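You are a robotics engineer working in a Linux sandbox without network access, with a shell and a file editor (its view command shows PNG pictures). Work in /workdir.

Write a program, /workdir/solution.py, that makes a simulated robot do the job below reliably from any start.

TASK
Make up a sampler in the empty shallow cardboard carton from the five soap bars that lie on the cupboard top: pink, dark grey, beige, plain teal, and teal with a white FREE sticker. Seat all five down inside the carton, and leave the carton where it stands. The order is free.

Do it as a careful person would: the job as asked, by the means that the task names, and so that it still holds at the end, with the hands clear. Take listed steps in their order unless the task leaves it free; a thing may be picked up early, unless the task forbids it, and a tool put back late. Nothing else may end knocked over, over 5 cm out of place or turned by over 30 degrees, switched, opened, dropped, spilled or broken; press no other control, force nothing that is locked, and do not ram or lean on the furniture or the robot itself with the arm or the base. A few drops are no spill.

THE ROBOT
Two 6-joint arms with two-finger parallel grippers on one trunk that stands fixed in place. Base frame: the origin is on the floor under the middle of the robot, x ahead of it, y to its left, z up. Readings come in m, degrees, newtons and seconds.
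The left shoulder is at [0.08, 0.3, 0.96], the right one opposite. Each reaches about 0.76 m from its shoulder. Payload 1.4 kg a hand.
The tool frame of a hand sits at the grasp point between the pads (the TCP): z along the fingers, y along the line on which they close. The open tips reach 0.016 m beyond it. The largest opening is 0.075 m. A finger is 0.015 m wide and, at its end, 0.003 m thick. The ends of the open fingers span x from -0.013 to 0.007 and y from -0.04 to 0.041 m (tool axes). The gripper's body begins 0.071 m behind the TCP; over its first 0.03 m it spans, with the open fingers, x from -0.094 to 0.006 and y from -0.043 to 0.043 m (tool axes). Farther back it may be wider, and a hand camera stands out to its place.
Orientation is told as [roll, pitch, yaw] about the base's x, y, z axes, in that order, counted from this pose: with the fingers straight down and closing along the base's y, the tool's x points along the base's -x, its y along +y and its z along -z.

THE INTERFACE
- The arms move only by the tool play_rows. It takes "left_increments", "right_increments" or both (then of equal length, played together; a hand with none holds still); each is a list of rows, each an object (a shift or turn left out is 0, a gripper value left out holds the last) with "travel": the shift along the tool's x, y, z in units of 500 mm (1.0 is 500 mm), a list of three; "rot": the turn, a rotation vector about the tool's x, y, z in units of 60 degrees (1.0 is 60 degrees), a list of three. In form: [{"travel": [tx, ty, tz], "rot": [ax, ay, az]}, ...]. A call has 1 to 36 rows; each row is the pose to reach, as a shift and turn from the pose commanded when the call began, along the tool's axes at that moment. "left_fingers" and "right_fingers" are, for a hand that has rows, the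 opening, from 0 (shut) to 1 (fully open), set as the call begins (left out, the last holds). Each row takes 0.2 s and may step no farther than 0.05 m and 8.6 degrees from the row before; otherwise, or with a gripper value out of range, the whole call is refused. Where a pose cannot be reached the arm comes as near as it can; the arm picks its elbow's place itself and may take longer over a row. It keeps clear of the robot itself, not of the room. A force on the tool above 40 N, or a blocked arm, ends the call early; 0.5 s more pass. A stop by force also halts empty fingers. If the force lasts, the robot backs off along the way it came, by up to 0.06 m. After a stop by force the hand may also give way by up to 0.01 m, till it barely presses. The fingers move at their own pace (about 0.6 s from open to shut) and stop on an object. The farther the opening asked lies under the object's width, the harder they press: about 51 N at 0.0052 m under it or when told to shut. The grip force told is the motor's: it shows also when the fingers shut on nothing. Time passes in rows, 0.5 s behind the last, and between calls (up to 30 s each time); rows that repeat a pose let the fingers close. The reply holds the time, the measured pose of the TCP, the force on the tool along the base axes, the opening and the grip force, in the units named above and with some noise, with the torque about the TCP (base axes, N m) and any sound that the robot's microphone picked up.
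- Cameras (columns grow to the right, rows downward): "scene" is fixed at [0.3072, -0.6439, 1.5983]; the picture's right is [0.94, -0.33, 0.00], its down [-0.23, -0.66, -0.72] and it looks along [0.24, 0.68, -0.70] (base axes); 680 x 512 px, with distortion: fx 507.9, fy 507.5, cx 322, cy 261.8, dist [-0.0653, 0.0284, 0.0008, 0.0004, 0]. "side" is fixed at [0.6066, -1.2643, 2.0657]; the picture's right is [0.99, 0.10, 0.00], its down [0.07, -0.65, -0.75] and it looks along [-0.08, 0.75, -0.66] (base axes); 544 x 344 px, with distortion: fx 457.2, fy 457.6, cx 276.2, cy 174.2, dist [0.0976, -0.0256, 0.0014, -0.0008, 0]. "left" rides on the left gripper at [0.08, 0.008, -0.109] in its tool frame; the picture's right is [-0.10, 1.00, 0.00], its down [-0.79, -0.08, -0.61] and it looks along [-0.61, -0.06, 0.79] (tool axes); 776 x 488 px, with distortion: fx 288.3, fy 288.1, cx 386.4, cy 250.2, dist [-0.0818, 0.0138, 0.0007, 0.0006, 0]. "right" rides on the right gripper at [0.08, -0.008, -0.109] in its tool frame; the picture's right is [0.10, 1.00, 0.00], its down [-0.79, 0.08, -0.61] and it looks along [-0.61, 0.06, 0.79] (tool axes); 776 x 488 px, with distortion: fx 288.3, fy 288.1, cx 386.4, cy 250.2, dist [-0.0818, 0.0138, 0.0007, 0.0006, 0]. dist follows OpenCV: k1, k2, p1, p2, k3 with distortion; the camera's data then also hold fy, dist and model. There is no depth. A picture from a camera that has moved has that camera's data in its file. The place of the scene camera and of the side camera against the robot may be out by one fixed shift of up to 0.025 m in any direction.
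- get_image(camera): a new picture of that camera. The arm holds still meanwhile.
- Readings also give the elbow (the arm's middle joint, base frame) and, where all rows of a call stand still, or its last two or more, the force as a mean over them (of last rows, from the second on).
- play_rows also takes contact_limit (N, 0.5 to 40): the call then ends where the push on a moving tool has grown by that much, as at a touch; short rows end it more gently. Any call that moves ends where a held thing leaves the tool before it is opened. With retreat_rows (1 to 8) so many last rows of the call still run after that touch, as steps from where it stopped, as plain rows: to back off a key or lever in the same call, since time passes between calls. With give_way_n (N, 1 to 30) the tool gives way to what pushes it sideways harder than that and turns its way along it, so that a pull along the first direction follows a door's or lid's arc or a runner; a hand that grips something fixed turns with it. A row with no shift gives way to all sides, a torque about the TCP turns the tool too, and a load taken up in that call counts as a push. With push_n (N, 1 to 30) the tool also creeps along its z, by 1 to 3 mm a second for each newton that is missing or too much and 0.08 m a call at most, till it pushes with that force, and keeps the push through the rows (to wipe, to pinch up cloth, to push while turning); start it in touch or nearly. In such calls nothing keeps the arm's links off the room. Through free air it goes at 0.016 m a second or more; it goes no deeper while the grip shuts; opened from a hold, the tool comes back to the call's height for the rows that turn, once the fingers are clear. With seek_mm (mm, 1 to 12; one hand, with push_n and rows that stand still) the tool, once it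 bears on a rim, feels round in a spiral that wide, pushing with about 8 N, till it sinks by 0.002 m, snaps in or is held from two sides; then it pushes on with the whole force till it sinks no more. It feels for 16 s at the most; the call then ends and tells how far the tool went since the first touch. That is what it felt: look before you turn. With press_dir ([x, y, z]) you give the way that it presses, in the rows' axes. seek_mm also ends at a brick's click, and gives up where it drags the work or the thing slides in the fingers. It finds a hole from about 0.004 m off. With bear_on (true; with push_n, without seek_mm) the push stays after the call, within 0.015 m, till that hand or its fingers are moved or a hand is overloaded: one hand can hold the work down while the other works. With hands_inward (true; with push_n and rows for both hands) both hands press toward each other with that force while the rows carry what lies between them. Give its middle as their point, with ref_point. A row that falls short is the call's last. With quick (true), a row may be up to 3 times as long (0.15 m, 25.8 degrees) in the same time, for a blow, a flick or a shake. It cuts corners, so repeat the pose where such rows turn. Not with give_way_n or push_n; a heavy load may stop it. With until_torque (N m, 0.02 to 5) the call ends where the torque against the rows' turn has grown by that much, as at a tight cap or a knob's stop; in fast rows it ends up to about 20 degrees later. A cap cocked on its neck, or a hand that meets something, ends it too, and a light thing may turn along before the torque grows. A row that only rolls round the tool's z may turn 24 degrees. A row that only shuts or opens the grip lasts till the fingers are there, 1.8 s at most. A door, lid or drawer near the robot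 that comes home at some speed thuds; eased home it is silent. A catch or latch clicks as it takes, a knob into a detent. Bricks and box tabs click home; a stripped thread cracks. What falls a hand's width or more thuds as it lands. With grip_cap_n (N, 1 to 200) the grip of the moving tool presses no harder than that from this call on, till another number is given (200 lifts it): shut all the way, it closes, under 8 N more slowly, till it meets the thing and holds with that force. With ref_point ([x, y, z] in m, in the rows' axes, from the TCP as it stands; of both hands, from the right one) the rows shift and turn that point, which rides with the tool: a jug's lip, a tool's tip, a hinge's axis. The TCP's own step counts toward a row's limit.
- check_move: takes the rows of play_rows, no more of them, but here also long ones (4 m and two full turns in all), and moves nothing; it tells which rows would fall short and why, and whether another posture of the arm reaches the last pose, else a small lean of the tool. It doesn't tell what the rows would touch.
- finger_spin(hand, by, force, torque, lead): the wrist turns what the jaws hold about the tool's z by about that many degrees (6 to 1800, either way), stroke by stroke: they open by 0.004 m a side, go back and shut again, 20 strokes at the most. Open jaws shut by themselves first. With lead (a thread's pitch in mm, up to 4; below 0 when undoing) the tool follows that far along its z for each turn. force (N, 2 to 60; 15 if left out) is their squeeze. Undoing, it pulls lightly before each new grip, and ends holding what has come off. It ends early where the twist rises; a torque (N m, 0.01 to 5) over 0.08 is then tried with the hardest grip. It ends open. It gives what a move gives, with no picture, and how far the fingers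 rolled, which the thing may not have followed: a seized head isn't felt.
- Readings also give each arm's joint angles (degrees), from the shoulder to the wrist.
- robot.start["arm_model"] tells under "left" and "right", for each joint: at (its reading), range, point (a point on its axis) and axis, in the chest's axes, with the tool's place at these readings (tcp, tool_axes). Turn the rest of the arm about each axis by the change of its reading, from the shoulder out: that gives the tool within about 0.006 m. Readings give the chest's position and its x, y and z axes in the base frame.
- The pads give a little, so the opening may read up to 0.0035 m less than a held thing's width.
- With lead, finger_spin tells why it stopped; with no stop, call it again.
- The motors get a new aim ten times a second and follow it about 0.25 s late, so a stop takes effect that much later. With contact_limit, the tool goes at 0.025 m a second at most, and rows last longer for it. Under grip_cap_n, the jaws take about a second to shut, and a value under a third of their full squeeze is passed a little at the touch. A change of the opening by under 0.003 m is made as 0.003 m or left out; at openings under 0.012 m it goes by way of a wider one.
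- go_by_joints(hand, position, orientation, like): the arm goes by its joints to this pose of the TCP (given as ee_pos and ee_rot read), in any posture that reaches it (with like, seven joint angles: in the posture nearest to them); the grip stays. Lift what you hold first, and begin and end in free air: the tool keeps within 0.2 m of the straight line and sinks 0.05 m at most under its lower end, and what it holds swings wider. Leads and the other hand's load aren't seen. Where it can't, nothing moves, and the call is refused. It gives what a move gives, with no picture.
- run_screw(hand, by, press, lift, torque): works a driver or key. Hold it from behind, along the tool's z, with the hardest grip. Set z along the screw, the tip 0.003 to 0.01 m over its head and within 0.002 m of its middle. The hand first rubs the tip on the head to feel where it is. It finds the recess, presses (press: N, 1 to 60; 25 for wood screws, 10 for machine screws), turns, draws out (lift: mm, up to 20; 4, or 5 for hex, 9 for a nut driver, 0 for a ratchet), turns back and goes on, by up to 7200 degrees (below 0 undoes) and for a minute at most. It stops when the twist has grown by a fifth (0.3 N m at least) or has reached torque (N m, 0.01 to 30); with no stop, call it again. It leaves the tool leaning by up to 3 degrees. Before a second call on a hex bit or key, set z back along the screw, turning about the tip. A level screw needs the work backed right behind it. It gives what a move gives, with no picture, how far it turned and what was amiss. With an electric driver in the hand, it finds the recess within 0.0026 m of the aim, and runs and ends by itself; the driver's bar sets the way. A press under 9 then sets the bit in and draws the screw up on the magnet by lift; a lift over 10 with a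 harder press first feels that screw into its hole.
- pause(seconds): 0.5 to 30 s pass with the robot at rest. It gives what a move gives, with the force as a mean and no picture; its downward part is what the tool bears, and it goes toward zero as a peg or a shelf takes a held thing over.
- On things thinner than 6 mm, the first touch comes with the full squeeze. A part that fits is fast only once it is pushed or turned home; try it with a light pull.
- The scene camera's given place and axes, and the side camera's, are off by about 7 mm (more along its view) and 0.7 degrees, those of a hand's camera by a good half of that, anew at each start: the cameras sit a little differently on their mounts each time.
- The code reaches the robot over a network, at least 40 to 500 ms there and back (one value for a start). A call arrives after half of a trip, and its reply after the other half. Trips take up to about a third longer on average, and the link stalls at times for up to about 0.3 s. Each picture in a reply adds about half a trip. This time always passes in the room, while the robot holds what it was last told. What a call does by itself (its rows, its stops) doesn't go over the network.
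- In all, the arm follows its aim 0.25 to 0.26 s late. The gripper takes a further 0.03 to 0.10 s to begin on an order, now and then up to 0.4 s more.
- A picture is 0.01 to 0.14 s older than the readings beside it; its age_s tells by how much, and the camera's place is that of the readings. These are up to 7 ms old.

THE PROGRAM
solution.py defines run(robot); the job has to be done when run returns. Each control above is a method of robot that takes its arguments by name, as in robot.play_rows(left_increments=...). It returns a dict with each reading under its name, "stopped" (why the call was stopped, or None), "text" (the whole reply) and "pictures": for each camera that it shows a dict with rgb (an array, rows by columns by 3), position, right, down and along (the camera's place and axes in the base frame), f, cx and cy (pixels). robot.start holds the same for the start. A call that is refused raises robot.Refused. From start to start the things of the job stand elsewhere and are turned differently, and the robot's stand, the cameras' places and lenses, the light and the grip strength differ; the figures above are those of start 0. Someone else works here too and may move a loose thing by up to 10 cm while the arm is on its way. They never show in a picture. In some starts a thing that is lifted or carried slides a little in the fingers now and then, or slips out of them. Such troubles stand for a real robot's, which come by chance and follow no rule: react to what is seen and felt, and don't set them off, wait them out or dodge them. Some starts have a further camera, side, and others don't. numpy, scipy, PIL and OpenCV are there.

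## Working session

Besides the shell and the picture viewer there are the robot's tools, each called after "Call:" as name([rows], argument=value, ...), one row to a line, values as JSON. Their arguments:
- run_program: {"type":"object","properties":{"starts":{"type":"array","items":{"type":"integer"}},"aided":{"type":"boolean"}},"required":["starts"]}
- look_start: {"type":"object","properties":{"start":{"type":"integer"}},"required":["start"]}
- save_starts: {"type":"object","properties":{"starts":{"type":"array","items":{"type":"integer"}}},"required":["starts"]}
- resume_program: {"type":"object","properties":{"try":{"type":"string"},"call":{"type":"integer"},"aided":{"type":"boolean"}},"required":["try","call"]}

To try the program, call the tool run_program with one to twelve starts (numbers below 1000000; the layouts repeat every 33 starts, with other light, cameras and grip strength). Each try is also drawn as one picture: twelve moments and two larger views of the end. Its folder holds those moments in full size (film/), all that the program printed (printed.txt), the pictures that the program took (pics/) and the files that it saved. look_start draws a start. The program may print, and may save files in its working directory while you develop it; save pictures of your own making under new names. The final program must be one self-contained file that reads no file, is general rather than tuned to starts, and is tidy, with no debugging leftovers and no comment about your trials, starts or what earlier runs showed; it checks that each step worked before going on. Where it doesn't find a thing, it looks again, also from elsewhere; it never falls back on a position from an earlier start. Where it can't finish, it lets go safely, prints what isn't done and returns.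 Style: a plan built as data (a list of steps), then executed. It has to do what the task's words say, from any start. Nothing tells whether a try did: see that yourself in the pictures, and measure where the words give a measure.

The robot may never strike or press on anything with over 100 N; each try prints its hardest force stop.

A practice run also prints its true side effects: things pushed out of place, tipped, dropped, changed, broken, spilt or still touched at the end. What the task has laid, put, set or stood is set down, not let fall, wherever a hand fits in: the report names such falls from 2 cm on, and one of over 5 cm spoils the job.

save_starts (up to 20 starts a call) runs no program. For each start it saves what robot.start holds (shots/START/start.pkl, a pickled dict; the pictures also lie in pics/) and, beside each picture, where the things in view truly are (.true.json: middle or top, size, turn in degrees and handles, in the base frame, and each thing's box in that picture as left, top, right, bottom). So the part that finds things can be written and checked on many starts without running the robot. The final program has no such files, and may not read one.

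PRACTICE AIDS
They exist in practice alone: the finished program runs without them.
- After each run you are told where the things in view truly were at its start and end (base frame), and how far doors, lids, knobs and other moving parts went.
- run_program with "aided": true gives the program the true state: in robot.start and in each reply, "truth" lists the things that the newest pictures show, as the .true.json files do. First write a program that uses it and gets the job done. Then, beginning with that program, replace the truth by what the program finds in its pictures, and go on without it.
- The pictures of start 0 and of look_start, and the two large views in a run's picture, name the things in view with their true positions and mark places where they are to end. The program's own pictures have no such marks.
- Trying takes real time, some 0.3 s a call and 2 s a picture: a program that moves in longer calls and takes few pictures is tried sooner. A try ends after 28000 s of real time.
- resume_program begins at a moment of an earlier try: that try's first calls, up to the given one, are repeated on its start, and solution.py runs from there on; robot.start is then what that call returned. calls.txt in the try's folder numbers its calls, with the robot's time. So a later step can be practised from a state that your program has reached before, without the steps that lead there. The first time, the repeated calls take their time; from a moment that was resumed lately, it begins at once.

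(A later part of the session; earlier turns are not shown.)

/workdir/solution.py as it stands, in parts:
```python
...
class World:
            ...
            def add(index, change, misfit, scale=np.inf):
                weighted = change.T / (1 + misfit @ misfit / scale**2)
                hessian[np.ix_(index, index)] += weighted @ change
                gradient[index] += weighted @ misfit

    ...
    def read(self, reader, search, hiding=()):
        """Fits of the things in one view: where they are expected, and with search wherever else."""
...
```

```bash
cd /workdir && sed -n 1,620p solution.py
```

```text
"""Pack five soap bars into the shallow carton, flat and in two layers.

The hand cameras find the bars (by their labels) and the carton (by its outline), and every
picture also refines a model of each arm's errors. From what has been seen a plan is built as a
list of steps. The steps are executed and checked one by one, and the plan is built anew
whenever the world turns out to differ from it.
"""
import contextlib
import functools
import heapq
import itertools
from collections import namedtuple

import cv2
import numpy as np
from scipy.spatial.transform import Rotation

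NAMES = ("pink", "dark grey", "beige", "plain teal", "stickered teal")
TOP = 0.86                                    # height of the cupboard top
BAR = np.array([0.0575, 0.0305, 0.0105])      # half sizes
CARTON = np.array([0.131, 0.079, 0.030])
WALL = 0.003
FLOOR, RIM = TOP + WALL, TOP + 2 * CARTON[2]
OPEN = 0.075
UP = np.array([0.0, 0.0, 1.0])


# ---------------------------------------------------------------------------------- geometry

def rigid(turn=(0, 0, 0), shift=(0, 0, 0)):
    """4 x 4 pose (or a stack of them) from a rotation vector and a shift."""
    turn, shift = np.broadcast_arrays(np.array(turn, float), np.array(shift, float))
    pose = np.zeros(turn.shape[:-1] + (4, 4))
    pose[..., :3, :3] = Rotation.from_rotvec(turn.reshape(-1, 3).copy()).as_matrix().reshape(turn.shape + (3,))
    pose[..., :3, 3], pose[..., 3, 3] = shift, 1
    return pose


def screw(x):
    return rigid(x[:3], x[3:])


def unscrew(pose):
    return np.r_[Rotation.from_matrix(pose[:3, :3]).as_rotvec(), pose[:3, 3]]


def inv(pose):
    return np.linalg.inv(pose)


def put(pose, points):
    """Points given in the frame of pose, told in the frame that pose is given in."""
    return points @ np.swapaxes(pose[..., :3, :3], -1, -2) + pose[..., None, :3, 3]


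def adjoint(pose):
    turn, shift = pose[:3, :3], pose[:3, 3]
    return np.block([[turn, np.zeros((3, 3))], [np.cross(shift, turn.T).T, turn]])


def flat(x, y, z, yaw):
    return rigid((0, 0, yaw), (x, y, z))


def yaw_of(pose):
    return np.arctan2(pose[..., 1, 0], pose[..., 0, 0])


def shifted(pose, by):
    return rigid(shift=by) @ pose


def blend(a, b, share):
    """Poses on the straight way from a to b."""
    share = np.asarray(share, float)[..., None]
    pose = a @ rigid(share * unscrew(inv(a) @ b)[:3])
    pose[..., :3, 3] = a[:3, 3] + share * (b[:3, 3] - a[:3, 3])
    return pose


def apart(a, b):
    """Distance and angle between two poses."""
    step = unscrew(inv(a) @ b)
    return np.linalg.norm(step[3:]), np.linalg.norm(step[:3])


def gap(a, b):
    return np.linalg.norm(a[:3, 3] - b[:3, 3])


def aligned(pose, like):
    """The pose of a box, or that with its other end foremost, whichever is nearer to the given one."""
    return pose @ rigid(np.pi * UP * (pose[:3, 0] @ like[:3, 0] < 0))


def differ(a, b, distance, degrees):
    """Whether two poses of a bar or of the carton differ by more than that, either end foremost."""
    return not np.all(np.less(apart(aligned(a, b), b), (distance, np.radians(degrees))))


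def lies_flat(pose):
    return pose[2, 2] > 0.99


def lattice(*axes):
    return np.stack(np.meshgrid(*axes, indexing="ij"), -1).reshape(-1, len(axes))


def corners(half):
    return lattice(*[(-h, h) for h in half])


def half_of(name):
    return CARTON if name == "carton" else BAR


def solids_of(name, pose):
    """A thing as a list of boxes (pose, half sizes)."""
    if name != "carton":
        return [(pose, BAR)]
    walls = []
    for axis, sign in itertools.product((0, 1), (-1, 1)):
        half, middle = CARTON.copy(), np.zeros(3)
        half[axis], middle[axis] = WALL / 2, sign * (CARTON[axis] - WALL / 2)
        walls.append((pose @ rigid(shift=middle), half))
    return walls


class Arm:
    """Kinematics of one arm, with the errors between its readings and the truth."""

    AXES = np.array([[0, 0, 1], [0, 1, 0], [0, 1, 0], [0, 1, 0], [1, 0, 0], [0, 0, 1]], float)
    LINKS = np.array([[0.02, 0, 0], [0, 0, 0.264], [-0.06, 0, 0.245], [0, 0, 0.074],
                      [0, 0, 0], [0.044, 0, 0.1663]])
    LOW = np.radians([-100, -80, 31, -84, -80, -112])
    HIGH = np.radians([100, 110, 165, 84, 80, 112])
    # Spread of the errors: base (turn, shift), joint zeros, camera mount (turn, shift).
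    SPREAD = np.r_[[0.015] * 3, [0.012] * 3, np.radians([1, 1.5, 1.5, 4, 4, 4]),
                   [0.006] * 3, [0.004] * 3]

    def __init__(self, name, start):
        self.name, self.side = name, 1 if name == "left" else -1
        self.foot = np.array([0.06, 0.3 * self.side, start["chest position"][2]])
        self.mount = inv(self.reading(start)) @ camera_pose(start["pictures"][name])
        self.base, self.zeros, self.seat = np.eye(4), np.zeros(6), np.eye(4)

    def reading(self, reply):
        turn = Rotation.from_euler("xyz", reply[self.name + "_ee_rot"], degrees=True)
        return rigid(turn.as_rotvec(), reply[self.name + "_ee_pos"]) @ rigid((0, np.pi, 0))

    def frames(self, joints):
        frames = [rigid(shift=self.foot)]
        for turn, link in zip(rigid(self.AXES * joints[:, None]), rigid(shift=self.LINKS)):
            frames.append(frames[-1] @ turn @ link)
        return frames

    def invert(self, pose):
        """Joint angles of the ideal arm; out of reach, the elbow comes out straight."""
        turn = pose[..., :3, :3]
        wrist = pose[..., :3, 3] - turn @ self.LINKS[5] - self.foot
        swing = np.arctan2(wrist[..., 1], wrist[..., 0])
        cos, sin = np.cos(swing)[..., None], np.sin(swing)[..., None]
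        ahead = cos * turn[..., 0, :] + sin * turn[..., 1, :]
        across = cos * turn[..., 1, :] - sin * turn[..., 0, :]
        pitch = np.arctan2(ahead[..., 2], turn[..., 2, 2]) % (2 * np.pi)
        out = np.hypot(wrist[..., 0], wrist[..., 1]) - self.LINKS[0, 0] - self.LINKS[3, 2] * np.sin(pitch)
        up = wrist[..., 2] - self.LINKS[3, 2] * np.cos(pitch)
        upper, fore = np.linalg.norm(self.LINKS[1:3], axis=1)
        bend = np.arccos(np.clip((out**2 + up**2 - upper**2 - fore**2) / (2 * upper * fore), -1, 1))
        shoulder = np.arctan2(out, up) - np.arctan2(fore * np.sin(bend), upper + fore * np.cos(bend))
        elbow = bend - np.arctan2(self.LINKS[2, 0], self.LINKS[2, 2])
        return np.stack([swing, shoulder, elbow, pitch - shoulder - elbow,
                         -np.arcsin(np.clip(across[..., 2], -1, 1)),
                         np.arctan2(across[..., 0], across[..., 1])], -1)

    def tool(self, joints):
        """Where the tool truly is at these joint readings."""
        return self.base @ self.frames(joints + self.zeros)[-1]

    def camera(self, joints):
        return self.tool(joints) @ self.mount @ self.seat

    def joints_for(self, pose):
        return self.invert(inv(self.base) @ pose) - self.zeros

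    def slack(self, pose):
        """How far the joints stay within their range, as read and in truth (radians)."""
        joints = self.joints_for(pose)
        return np.min([np.minimum(q - self.LOW, self.HIGH - q).min(-1)
                       for q in (joints, joints + self.zeros)], axis=0)


def camera_pose(picture):
    axes = np.column_stack([picture["right"], picture["down"], picture["along"]])
    return rigid(Rotation.from_matrix(axes).as_rotvec(), picture["position"])


def hand_pose(point, heading, lean=0.0, tilt=0.0):
    """Tool pose whose fingers point down, leant towards heading and tilted sideways."""
    heading, lean, tilt = (np.asarray(a, float)[..., None] for a in (heading, lean, tilt))
    x, y, z = np.eye(3)
    return rigid(heading * z, point) @ rigid(tilt * x) @ rigid((np.pi - lean) * y)


# ------------------------------------------------------------------------------------ vision

# The open gripper's outline as its own camera sees it (left hand, tool frame, mm).
OUTLINE = (
    [(6.9, -39.2, 10.8), (6.9, -44.5, -16.1), (7.0, -60.9, -54.8), (7.1, -60.9, -62.4)],
    [(5.9, -60.8, -63.3), (-41.5, -61.3, -62.8)],
    [(5.6, -37.5, 13.6), (-1.2, -37.6, 15.8), (-9.6, -37.5, 12.4), (-48.6, -37.6, -44.0)],
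    [(-0.6, -19.2, -71.1), (-1.3, 1.0, -70.8)],
    [(7.0, 2.5, -74.4), (6.9, 2.2, -67.7)],
    [(7.5, 4.6, -65.3), (7.2, 26.4, -65.1)],
    [(5.8, 37.5, 13.1), (-1.0, 37.5, 16.0), (-11.3, 37.3, 10.1), (-40.3, 37.7, -32.2)],
    [(7.0, 39.4, 10.6), (7.4, 44.3, -16.7), (6.8, 59.2, -51.0), (6.4, 59.7, -71.1)])
# One finger in slices from tip to root: tool z, least tool x, thickness.
FINGER = np.array([[0.016, -0.003, 0.003], [0.012, -0.011, 0.003], [-0.016, -0.030, 0.0075],
                   [-0.044, -0.050, 0.019], [-0.055, -0.090, 0.0235], [-0.071, -0.094, 0.0235]])
FINGER_EDGE = 0.007                           # greatest tool x of a finger

# The wrapper's print (bar frame, mm): white shapes, the brand's letters, the sticker.
WHITE = (
    [(-28.3, 20.4), (-18.1, 20.4), (-13.5, 15.5), (-15.9, 13.8), (-18.2, 15.6), (-18.2, 5.3),
     (-27.9, 5.3), (-27.9, 15.5), (-30.0, 13.7), (-32.4, 15.5)],
    [(-5.4, 19.9), (8.0, 19.8), (8.7, 5.1), (-4.9, 5.0)],
    [(19.8, 20.0), (24.2, 20.0), (24.2, 11.3), (29.0, 9.1), (28.0, 5.8), (20.0, 8.7)],
    [(-57, -11.8), (57, -12.0), (57, -22.3), (-57, -22.3)])
BRAND = (
    [(-25, -1.9), (-27.6, -0.7), (-30.2, -2.2), (-24.8, -5.8), (-27.4, -7.3), (-30.5, -6)],
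    [(-22, -0.8), (-22, -6), (-19.1, -7.4), (-16.1, -6), (-16.1, -0.8)],
    [(-12.9, -0.8), (-8.7, -1), (-6.9, -4.2), (-8.7, -7.2), (-12.9, -7.3), (-12.9, -0.8)],
    [(-4.1, -0.9), (0, -1.1), (1.9, -4.2), (0, -7.2), (-4.1, -7.4), (-4.1, -0.9)],
    [(4.9, -0.9), (4.9, -7.4), (9.9, -7.5)],
    [(15.1, -0.9), (17.9, -2.1), (17.9, -6.3), (15.1, -7.6), (12.3, -6.2), (12.3, -2.1), (15.1, -0.9)],
    [(20.7, -1), (23, -7.4), (25.5, -1.3), (28, -7.5), (30.4, -1.1)])
# On its back (left, bottom, right, top): the bar code's patch and stripes, then lines of text.
BACK_PRINT = ((-16.5, 2.3, 16.5, 25.2), (-14.3, 8.5, 14, 23), (-37.5, 15, -28, 21), (-40, 7.5, -25.5, 12),
              (21, 17.3, 43, 21), (21, 12, 43, 15.7), (23, 6.7, 41, 10.2),
              (-39, -16.6, 39, -14), (-42, -20.4, 42, -17.8), (-34, -24.2, 34, -21.6))
FRONT, BACK = "front", "back"
LABEL_Z, LABEL_HALF = 0.010, np.array([0.045, 0.025])
# Tint of each wrapper against its white: log(red / green), log(green / blue).
TINTS = {"pink": (0.36, -0.18), "dark grey": (-0.08, -0.12), "beige": (0.08, 0.32), "teal": (-0.7, 0.03)}

# How a held bar may shift between the pads (turn, shift in its own frame), and where to seek it then.
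HOLD_SPREAD = np.array([0.02, 0.1, 0.02, 0.01, 0.001, 0.004])
SLIDES = rigid([(0, turn, 0) for turn in (0, 0.2, -0.2, 0, 0, 0)],
               [(0, 0, 0)] * 3 + [(0.012, 0, 0), (-0.012, 0, 0), (0, 0, -0.01)])

CELL = 0.0025                                 # top view of the work area
PLAN_ORIGIN, PLAN_SHAPE = np.array([0.2, -0.7]), (320, 560)
PLAN = (lattice(*map(np.arange, PLAN_SHAPE)) * CELL + PLAN_ORIGIN).reshape(PLAN_SHAPE + (2,))

# What a picture says about a pose: its normal equations there, how well it matched, and with what.
Fit = namedtuple("Fit", "pose hessian gradient quality name face", defaults=(None, None))


def blur(image, across, down=None):
    return cv2.GaussianBlur(image, (0, 0), sigmaX=across, sigmaY=down or across)


def sample(image, uv):
    uv = np.float32(uv)
    return cv2.remap(image, uv[..., 0], uv[..., 1], cv2.INTER_LINEAR)


@functools.lru_cache(maxsize=100)
def label_image(face, blur_x, blur_y):
    """Layers of the print at 0.5 mm a pixel: white shapes, lettering, sticker, the sort's own word."""
    def layer(shapes=(), strokes=()):
        image = np.zeros((257, 481), np.uint8)
        shapes, strokes = ([np.int32((np.array(p) + (60, 32)) * 64) for p in group] for group in (shapes, strokes))
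        cv2.fillPoly(image, shapes, 1, shift=4)
        cv2.polylines(image, strokes, False, 1, 6, shift=4)
        return np.float32(image[::2, ::2])

    def box(left, bottom, right, top):
        return layer([[(left, bottom), (right, bottom), (right, top), (left, top)]])

    if face == BACK:
        patch, stripes, word, weight, *lines = (box(*part) for part in BACK_PRINT)
        layers = [patch - 0.8 * stripes, sum(lines), patch, word + 0.5 * weight]
    else:
        white = layer(WHITE)
        small_print = (0.7 * box(-43.6, -20.1, -31.2, -13.7) + 0.3 * box(-5.4, -18.6, 23.7, -15.6)
                       + 0.5 * box(29.4, -18.8, 43.7, -15.0))
        sticker = np.maximum(white, box(-0.4, 2.7, 36.0, 18.5)) - white - 0.9 * box(7, 5.2, 28.5, 16)
        layers = [white - small_print, layer(strokes=BRAND), sticker, box(-31.2, -20.2, -12.1, -13.8)]
    return blur(np.dstack(layers), blur_x, blur_y)


def label_at(face, xy, blur_xy):
    image = label_image(face, *np.maximum(np.round(blur_xy / 0.00025), 1) / 2)
    return sample(image, (xy + (0.060, 0.032)) / 0.0005)


@functools.lru_cache(maxsize=None)
def label_patterns(face):
    """For every tenth degree: the yaw, the white print as a top view shows it, and the label's extent."""
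    offsets, patterns = lattice(*[np.arange(-20, 21) * CELL] * 2).reshape(41, 41, 2), []
    for yaw in np.radians(np.arange(0, 360, 10)):
        xy = offsets @ flat(0, 0, 0, yaw)[:2, :2]
        window = np.float32((abs(xy) < LABEL_HALF - 0.002).all(2))
        pattern = (label_at(face, xy, np.full(2, 0.0025)) - label_at(face, xy, np.full(2, 0.01)))[..., 0] * window
        patterns.append((yaw, pattern / np.linalg.norm(pattern), window))
    return patterns


def in_sight(eye, points, solids):
    """Which points no solid hides from the eye."""
    clear = np.ones(points.shape[:-1], bool)
    for pose, half in solids:
        origin = put(inv(pose), eye[None])[0]
        ray = put(inv(pose), points) - origin + 1e-9
        near, far = (-half - origin) / ray, (half - origin) / ray
        enter, leave = np.minimum(near, far).max(-1), np.maximum(near, far).min(-1)
        clear &= (enter > leave) | (enter > 1) | (leave < 0)
    return clear


def finger_points(width):
    """Corner points of the slices of both fingers, shaped (2, slices, 4, 3)."""
    one = np.array([[(x, width / 2 + y, z) for x in (back, FINGER_EDGE) for y in (0, thick)]
                    for z, back, thick in FINGER])
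    return np.array([one, one * (1, -1, 1)])


def along_edges(edges, spacing):
    """Points and unit tangents along straight edges."""
    points, tangents = [], []
    for a, b in edges:
        length = np.linalg.norm(b - a)
        count = max(2, int(length / spacing))
        points.append(a + np.outer((np.arange(count) + 0.5) / count, b - a))
        tangents.append(np.tile((b - a) / length, (count, 1)))
    return np.vstack(points), np.vstack(tangents)


def descend(measure, pose, scales, spread=(0.06, 0.012)):
    """Gauss-Newton on a pose from coarse to fine, loosely held to where it began."""
    prior, begin, fit = np.diag(np.repeat(spread, 3) ** -2.0), inv(pose), None
    for scale in scales:
        fit = measure(pose, scale)
        if fit is None:
< truncated lines 346-369 >
....moveaxis(points[..., :2] / np.maximum(points[..., 2:], 1e-3), -1, 0)
        r = np.minimum(x * x + y * y, 6)
        gain = 1 + r * (k1 + r * (k2 + r * k3))
        bent = np.stack([x * gain + 2 * p1 * x * y + p2 * (r + 2 * x * x),
                         y * gain + 2 * p2 * x * y + p1 * (r + 2 * y * y)], -1)
        return np.clip(bent * self.focal + self.centre, -9999, 9999)

    def project(self, points, pose=np.eye(4)):
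        return self.pixels(put(inv(self.pose) @ pose, points))


class Reader:
    """Finds bars and the carton in one view."""

    def __init__(self, view):
        self.view = view
        colour = np.float32(view.rgb)
        self.white, self.soft = colour.min(2) - 0.4 * colour.max(2), blur(colour, 0.7)
        self.tint = -np.diff(np.log(blur(colour, 1.0) + 10), axis=2)
        rows, columns = self.white.shape
        fingers = view.pixels(put(inv(view.arm.mount @ view.arm.seat), finger_points(view.width)))
        hand = np.zeros((rows, columns), np.uint8)
        body = np.vstack([fingers[:, -1].reshape(-1, 2), [(columns / 3, rows), (columns / 1.5, rows)]])
        for part in (*fingers, body):
            cv2.fillConvexPoly(hand, cv2.convexHull(np.int32(part.reshape(-1, 2))), 1)
        self.tint -= np.median(self.tint[hand > 0], axis=0)           # the gripper is neutral grey
        self.free = np.float32(cv2.dilate(hand, np.ones((11, 11), np.uint8)) == 0)

    def visible(self, points, solids):
        """Which points (base frame) are in the picture and behind neither hand nor solids."""
        return (sample(self.free, self.view.project(points)) > 0.99) & in_sight(self.view.pose[:3, 3], points, solids)

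    def laid_out(self, image, plane, grid=PLAN, steepness=0.35):
        """The image at the points of a grid in a plane, and where that is worth anything."""
        points, eye = np.dstack([grid, np.zeros(grid.shape[:2])]), (inv(plane) @ self.view.pose)[:3, 3]
        uv, steep = self.view.project(points, plane), eye[2] > steepness * np.linalg.norm(points - eye, axis=2)
        return sample(image, uv), steep & (sample(self.free, uv) > 0.99)

    def label_seeds(self, face, plane, grid=PLAN):
        """Where the picture looks like a label in this plane: scores and poses of the bar, best first."""
        plan, valid = self.laid_out(self.white, plane, grid)
        weight = np.float32(valid)
        plan = (blur(plan * weight, 0.8) / (blur(weight, 0.8) + 1e-3)
                - blur(plan * weight, 4) / (blur(weight, 4) + 1e-3)) * weight
        left, top, width, height = cv2.boundingRect(np.uint8(valid))
        if min(width, height) < 20:
            return []
        plan, grid = (whole[top:top + height, left:left + width] for whole in (plan, grid))
        yaws, scores = zip(*[(yaw, cv2.filter2D(plan, -1, pattern) / np.sqrt(cv2.filter2D(plan**2 + 4, -1, window)))
                             for yaw, pattern, window in label_patterns(face)])
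        best, which = np.max(scores, 0), np.argmax(scores, 0)
        peaks = map(tuple, np.argwhere((best == cv2.dilate(best, np.ones((9, 9)))) & (best > 0.42)))
        return [(best[at], plane @ flat(*grid[at], -LABEL_Z, yaws[which[at]]))
                for at in sorted(peaks, key=lambda at: -best[at])[:10]]

    def fit_bar(self, face, pose, solids):
        fit = descend(lambda at, scale: self.match_label(face, at, scale / 1000, solids), pose,
                      (5, 5, 4, 3, 3, 2, 2, 1, 1, 0.5, 0.5, 0.5))
        return fit if fit and fit.quality > (0.8 if face == FRONT else 0.75) else None

    def fit_held(self, face, grip):
        """The tool in the frame of the bar that it holds, given what it was; None if that does not show."""
        tool = self.view.pose @ inv(self.view.arm.mount @ self.view.arm.seat)
        for slide in SLIDES:
            fit = self.fit_bar(face, tool @ inv(grip) @ slide, [])
            if fit:
                prior, off = np.diag(HOLD_SPREAD**-2), unscrew(grip @ inv(tool) @ fit.pose)
                step = np.linalg.solve(fit.hessian / 4 + prior, fit.gradient / 4 + prior @ off)
                return inv(fit.pose @ screw(-step)) @ tool
        return None

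    def match_label(self, face, pose, smooth, solids):
        """Compare the picture with the print of a bar at this pose."""
        eye = (inv(pose) @ self.view.pose)[:3, 3]
        cross = self.view.project(np.array([[0, 0, LABEL_Z], [1e-3, 0, LABEL_Z], [0, 1e-3, LABEL_Z]]), pose)
        footprint = 1e-3 * np.linalg.norm(np.linalg.pinv(cross[1:] - cross[0]), axis=0)
        if eye[2] < LABEL_Z + 0.01 or not 1e-4 < footprint.max() < 0.005:
            return None
        step = np.clip(max(footprint.min(), smooth / 2), 0.0006, 0.002)
        xs, ys = (np.arange(-int(h / step), int(h / step) + 1) * step for h in LABEL_HALF)
        points = lattice(xs, ys, [LABEL_Z]).reshape(len(xs), len(ys), 3)
        seen = self.visible(put(pose, points), solids)
        if seen.mean() < 0.4:
            return None
        uv, layers = self.view.project(points, pose), label_at(face, points[..., :2], footprint)
        white, printed = sample(self.white, uv), seen & (layers[..., 0] > 0.6)
        if printed.any():
            glare = np.float32(white > 1.2 * np.percentile(white[printed], 40) + 5)
            seen &= blur(glare, 0.003 / step) < 0.08 + 30 * smooth**1.2
        if seen.mean() < 0.35:
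            return None
        weight = np.float32(seen)[..., None]
        stack = np.dstack([white, layers, weight]) * weight
        fine, coarse = (blur(stack, s / step) for s in (smooth, smooth + 0.009))
        stack = fine[..., :5] / (fine[..., 5:] + 1e-3) - coarse[..., :5] / (coarse[..., 5:] + 1e-3)
        shown, basis, trust = stack[seen][:, 0], stack[seen][:, 1:], 1.0
        for _ in range(3):
            solver = np.linalg.solve((basis.T * trust) @ basis + np.eye(4) * 0.05, basis.T * trust)
            gains = solver @ shown
            misfit = shown - basis @ gains
            noise = max(1.48 * np.median(abs(misfit)), 0.04 * abs(gains[0]), 0.4)
            trust = 1 / (1 + (misfit / (2.4 * noise)) ** 2)
        if gains[0] < 3:
            return None
        slope = np.dstack(np.gradient(stack @ np.r_[1, gains] / 2, step))[seen]
        rays = points[seen] - eye
        slope = np.c_[slope, -(slope * rays[:, :2]).sum(1) / rays[:, 2]]
        change = np.c_[np.cross(points[seen], slope), slope]
        change -= basis @ (solver @ change)
        weighted = change.T * trust * step**2 / (16 * np.prod(np.hypot(footprint, smooth)) + 2e-5) / noise**2
        quality = min(np.corrcoef(shown, basis @ gains)[0, 1], 0.72 + 0.33 * seen.mean())
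        return Fit(pose, weighted @ change, weighted @ misfit, quality,
                   self.name_bar(face, sample(self.tint, uv)[seen], layers[seen], gains), face)

    @staticmethod
    def name_bar(face, tint, layers, gains):
        """Which bar this is; just "teal" where the sticker's place is hidden."""
        body = np.median(tint[abs(layers).sum(1) < 0.3], axis=0) if (abs(layers).sum(1) < 0.3).any() else 0
        name = min(TINTS, key=lambda n: min(np.linalg.norm(body - np.multiply(TINTS[n], k)) for k in (0.5, 1)))
        if name == "teal" and face == FRONT and (abs(layers[:, 2]) > 0.2).mean() > 0.03:
            return "stickered teal" if gains[2] > 0.35 * gains[0] else "plain teal"
        return name

    def carton_votes(self):
        """Top view: above zero under cardboard, below zero on anything else, zero if unseen."""
        red, yellow = np.moveaxis(self.tint, 2, 0)
        card = np.where((red > 0.1) & (yellow > 0), np.clip((yellow - 0.19) / 0.12, 0, 1) - 0.4, -0.1)
        low, high = (self.laid_out(card, rigid(shift=z * UP), steepness=0.25) for z in (TOP, RIM))
        return np.minimum(low[0], high[0]) * (low[1] & high[1])

    def fit_carton(self, pose, solids):
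        def measure(at, reach):
            eye = (inv(at) @ self.view.pose)[:3, 3]
            ends = corners(CARTON)
            outline = [(a, b) for a, b in itertools.combinations(ends, 2)
                       if (a != b).sum() == 1 and ((np.sign(a) * eye > CARTON) & (a == b)).sum() == 1]
            points, tangents = along_edges(outline, 0.005)
            seen = self.visible(put(at, points)[None], solids)[0]
            return match_edges(self.view, self.soft, at, points[seen], tangents[seen], reach,
                               self.tint[..., 1], self.free) if seen.sum() > 25 else None

        fits = (descend(measure, pose, (6, 5, 4, 3, 3, 3), (0.01, 0.004)),
                descend(measure, pose, (14, 12, 8, 8, 5, 4, 3, 3, 3)))
        near, far = (fit.quality if fit and fit.quality > 0.65 else 0 for fit in fits)
        return fits[int(far > near + 0.15)]._replace(name="carton") if near or far else None


def edge_frames(view, pose, points, tangents):
    """Pixels of edge points, their normals in the picture, and how the pixels move with the points."""
    uv = view.project(points, pose)
    moves = np.stack([(view.project(points + axis * 1e-4, pose) - uv) / 1e-4 for axis in np.eye(3)], -1)
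    normals = np.einsum("nij,nj->ni", moves, tangents)[:, ::-1] * (1, -1)
    return uv, normals / (np.linalg.norm(normals, axis=1, keepdims=True) + 1e-9), moves


def match_edges(view, image, pose, points, tangents, reach, inner=None, free=None):
    """Compare model edges with the nearest strong edges; inner is an image that is higher inside."""
    uv, normals, moves = edge_frames(view, pose, points, tangents)
    normals *= np.sign(np.einsum("ni,nij,nj->n", normals, moves, points))[:, None]
    steps = np.arange(-reach - 3, reach + 3.1, 0.5)
    lines = uv[:, None] + steps[:, None] * normals[:, None]
    profile, steps = sample(image, lines), steps[6:-6]
    strength = np.linalg.norm(profile[:, 5:-7] - profile[:, 7:-5], axis=2)
    drop, usable = np.ones_like(strength), np.ones(len(uv), bool)
    if inner is not None:
        drop, usable = sample(inner, lines), sample(free, lines).min(1) > 0.99
        drop = np.clip(drop[:, :-12] - drop[:, 12:], 0, 0.3)
    rows = np.arange(len(uv))
    peak = np.clip((strength * drop * np.exp(-0.5 * (steps / reach) ** 2)).argmax(1), 1, len(steps) - 2)
    before, at, after = (strength[rows, peak + k] for k in (-1, 0, 1))
    offset = steps[peak] + 0.5 * np.clip(0.5 * (before - after) / np.minimum(before - 2 * at + after, -1e-6), -1, 1)
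    found = usable & (drop[rows, peak] * np.clip(at / 8, 1, 5) > 0.12)
    if found.sum() < 20:
        return None
    slope, noise = np.einsum("ni,nij->nj", normals, moves), max(0.5, reach / 4)
    change = np.c_[np.cross(points, slope), slope]
    weighted = change.T * found * 0.4 / (noise**2 + (offset / 2) ** 2)
    return Fit(pose, weighted @ change, -weighted @ offset, (found & (abs(offset) < 1.5)).sum() / usable.sum())


def fit_gripper(views):
    """Where the open gripper sits in its camera's frame, from the mean of several views."""
    view, arm = views[0], views[0].arm
    image = blur(np.mean([v.rgb for v in views], axis=0, dtype=np.float32), 0.8)
    lines = [np.array(line) * (1, arm.side, 1) / 1000 for line in OUTLINE]
    points, tangents = along_edges([edge for line in lines for edge in zip(line, line[1:])], 0.002)
    pose = view.pose @ inv(arm.mount)
    normals = edge_frames(view, pose, points, tangents)[1][::3]
    shifts = lattice(*[np.linspace(-0.015, 0.015, 25)] * 3)
    uv = view.project(points[::3] + shifts[:, None], pose)
    strength = np.linalg.norm(sample(image, uv + 2 * normals) - sample(image, uv - 2 * normals), axis=2)
    pose = pose @ rigid(shift=shifts[np.minimum(strength, 20).mean(1).argmax()])
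    fit = descend(lambda at, reach: match_edges(view, image, at, points, tangents, reach),
                  pose, (5, 4, 3, 2, 2), (0.008, 0.004))
    return fit._replace(pose=inv(view.pose) @ fit.pose) if fit and fit.quality > 0.7 else None


def find_carton(votes):
    """The pose at which the carton's footprint gathers most votes, or None."""
    offsets = lattice(*[np.arange(-62, 63) * CELL] * 2).reshape(125, 125, 2)
    best, pose = 0.02, None
    for yaw in np.radians(np.arange(0, 180, 4)):
        window = np.float32((abs(offsets @ flat(0, 0, 0, yaw)[:2, :2]) < CARTON[:2]).all(2))
        score = cv2.filter2D(np.float32(votes), -1, window / window.sum(), borderType=cv2.BORDER_CONSTANT)
        at = np.unravel_index(score.argmax(), PLAN_SHAPE)
        if score[at] > best:
            best, pose = score[at], flat(*PLAN[at], TOP + CARTON[2], yaw)
    return pose


class Clutter:
    """Whatever else stands on the top: all within the wood's outline that has not the wood's tint."""

    def __init__(self, views, things, ground):
        def square(cells):
            return np.ones((cells, cells), np.uint8)

        points = np.dstack([PLAN, np.full(PLAN_SHAPE, TOP)])
        solids = [(pose, half_of(name) + 0.008) for name, pose in things.items()]
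        plans, valid = [], []
        for reader in map(Reader, views):
            plan, worth = reader.laid_out(reader.tint, rigid(shift=TOP * UP), steepness=0.25)
            plans.append(plan)
            valid.append(worth & reader.visible(points, solids))
        plans, valid = np.array(plans), np.array(valid)
        wood = np.median(plans[valid & self.filled((ground[..., ::-1] - PLAN_ORIGIN[::-1]) / CELL)], axis=0)
        votes = (valid * np.sign(np.linalg.norm(plans - wood, axis=3) - 0.14)).sum(0)
        bare = cv2.findNonZero(cv2.morphologyEx(np.uint8(votes < 0), cv2.MORPH_OPEN, square(15)))
        top = cv2.erode(np.uint8(self.filled(bare)), square(21)) > 0 if bare is not None else False
        sheen = (abs(put(inv(things["carton"]), points)[..., :2]) < CARTON[:2] + 0.04).all(2)
        taken = cv2.morphologyEx(np.uint8((votes > 0) & top & ~sheen), cv2.MORPH_OPEN, square(7))
        self.distances = (cv2.distanceTransform(1 - taken, cv2.DIST_L2, 5) - 1) * CELL

    @staticmethod
    def filled(cells):
        return cv2.fillConvexPoly(np.zeros(PLAN_SHAPE, np.uint8), cv2.convexHull(np.int32(cells)), 1) > 0

    def distance(self, points):
        cells = np.clip(np.int32((points[..., :2] - PLAN_ORIGIN) / CELL + 0.5), 0, np.subtract(PLAN_SHAPE, 1))
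        return self.distances[cells[..., 0], cells[..., 1]]


# ------------------------------------------------------------------------------------- world

WOBBLE = np.repeat([0.003, 0.0008], 3)        # what the arm model leaves unexplained in one view
SURE = 0.92                                   # quality from which one fit is believed by itself
DOUBT = np.repeat([0.2, 0.03], 3)             # how wrong the first guess of a pose may be
# Where to seek a thing that has not been seen since it was moved.
JOLTS = rigid(np.outer([0, 0.18, -0.18, 0, 0, 0.36, -0.36], UP), np.outer([0, 0, 0, 0.01, -0.01, 0, 0], (0, 1, 0)))

# Planes in which a fallen bar's label may lie, about the place where it fell, and the grid laid in them.
FALLS = [rigid(heading * UP) @ rigid((tilt, 0, 0)) @ rigid(shift=offset * UP)
```

```bash
cd /workdir && cat > /tmp/unused.py <<'E'
import ast,re,sys
src=open('/workdir/solution.py').read()
t=ast.parse(src)
defs=[]
for n in t.body:
    if isinstance(n,(ast.FunctionDef,ast.ClassDef)): defs.append(n.name)
    if isinstance(n,ast.ClassDef):
        for m in n.body:
            if isinstance(m,ast.FunctionDef): defs.append(m.name)
    if isinstance(n,ast.Assign):
        for tg in n.targets:
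            for x in ast.walk(tg):
                if isinstance(x,ast.Name): defs.append(x.id)
    if isinstance(n,(ast.Import,ast.ImportFrom)):
        for a in n.names: defs.append((a.asname or a.name).split('.')[0])
for d in defs:
    if len(re.findall(r'\b'+re.escape(d)+r'\b',src))<2: print('unused',d)
import builtins,symtable
# undefined globals
top=set(defs)|set(dir(builtins))
def walk(st):
    for s in st.get_symbols():
        if s.is_global() and s.is_referenced() and s.get_name() not in top: print('undefined',s.get_name(),'in',st.get_name())
    for c in st.get_children(): walk(c)
walk(symtable.symtable(src,'s','exec'))
# unused locals / args
for f in ast.walk(t):
    if isinstance(f,ast.FunctionDef):
        st={x.id for x in ast.walk(f) if isinstance(x,ast.Name) and isinstance(x.ctx,ast.Store)}
        ld={x.id for x in ast.walk(f) if isinstance(x,ast.Name) and isinstance(x.ctx,ast.Load)}
        for n in st-ld:
            if n!='_': print('local',f.name,n)
        for a in f.args.args:
            if a.arg not in ld and a.arg!='self': print('arg',f.name,a.arg)
at={}
for x in ast.walk(t):
    if isinstance(x,ast.Attribute): at.setdefault(x.attr,set()).add(type(x.ctx).__name__)
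print([k for k,v in at.items() if v=={'Store'}])
E
python3 /tmp/unused.py; grep -n -i -E 'start[s ]|trial|run [0-9]|debug|truth|open\(|pickle' solution.py | head -30
```

```text
unused run
undefined turn in top
undefined tilt in top
undefined sides in top
undefined layers in top
undefined heading in top
undefined offset in top
undefined e in top
undefined lean in top
undefined roll in top
undefined side in top
undefined pitch in top
['seen']
130:    """Kinematics of one arm, with the errors between its readings and the truth."""
187:        """How far the joints stay within their range, as read and in truth (radians)."""
```

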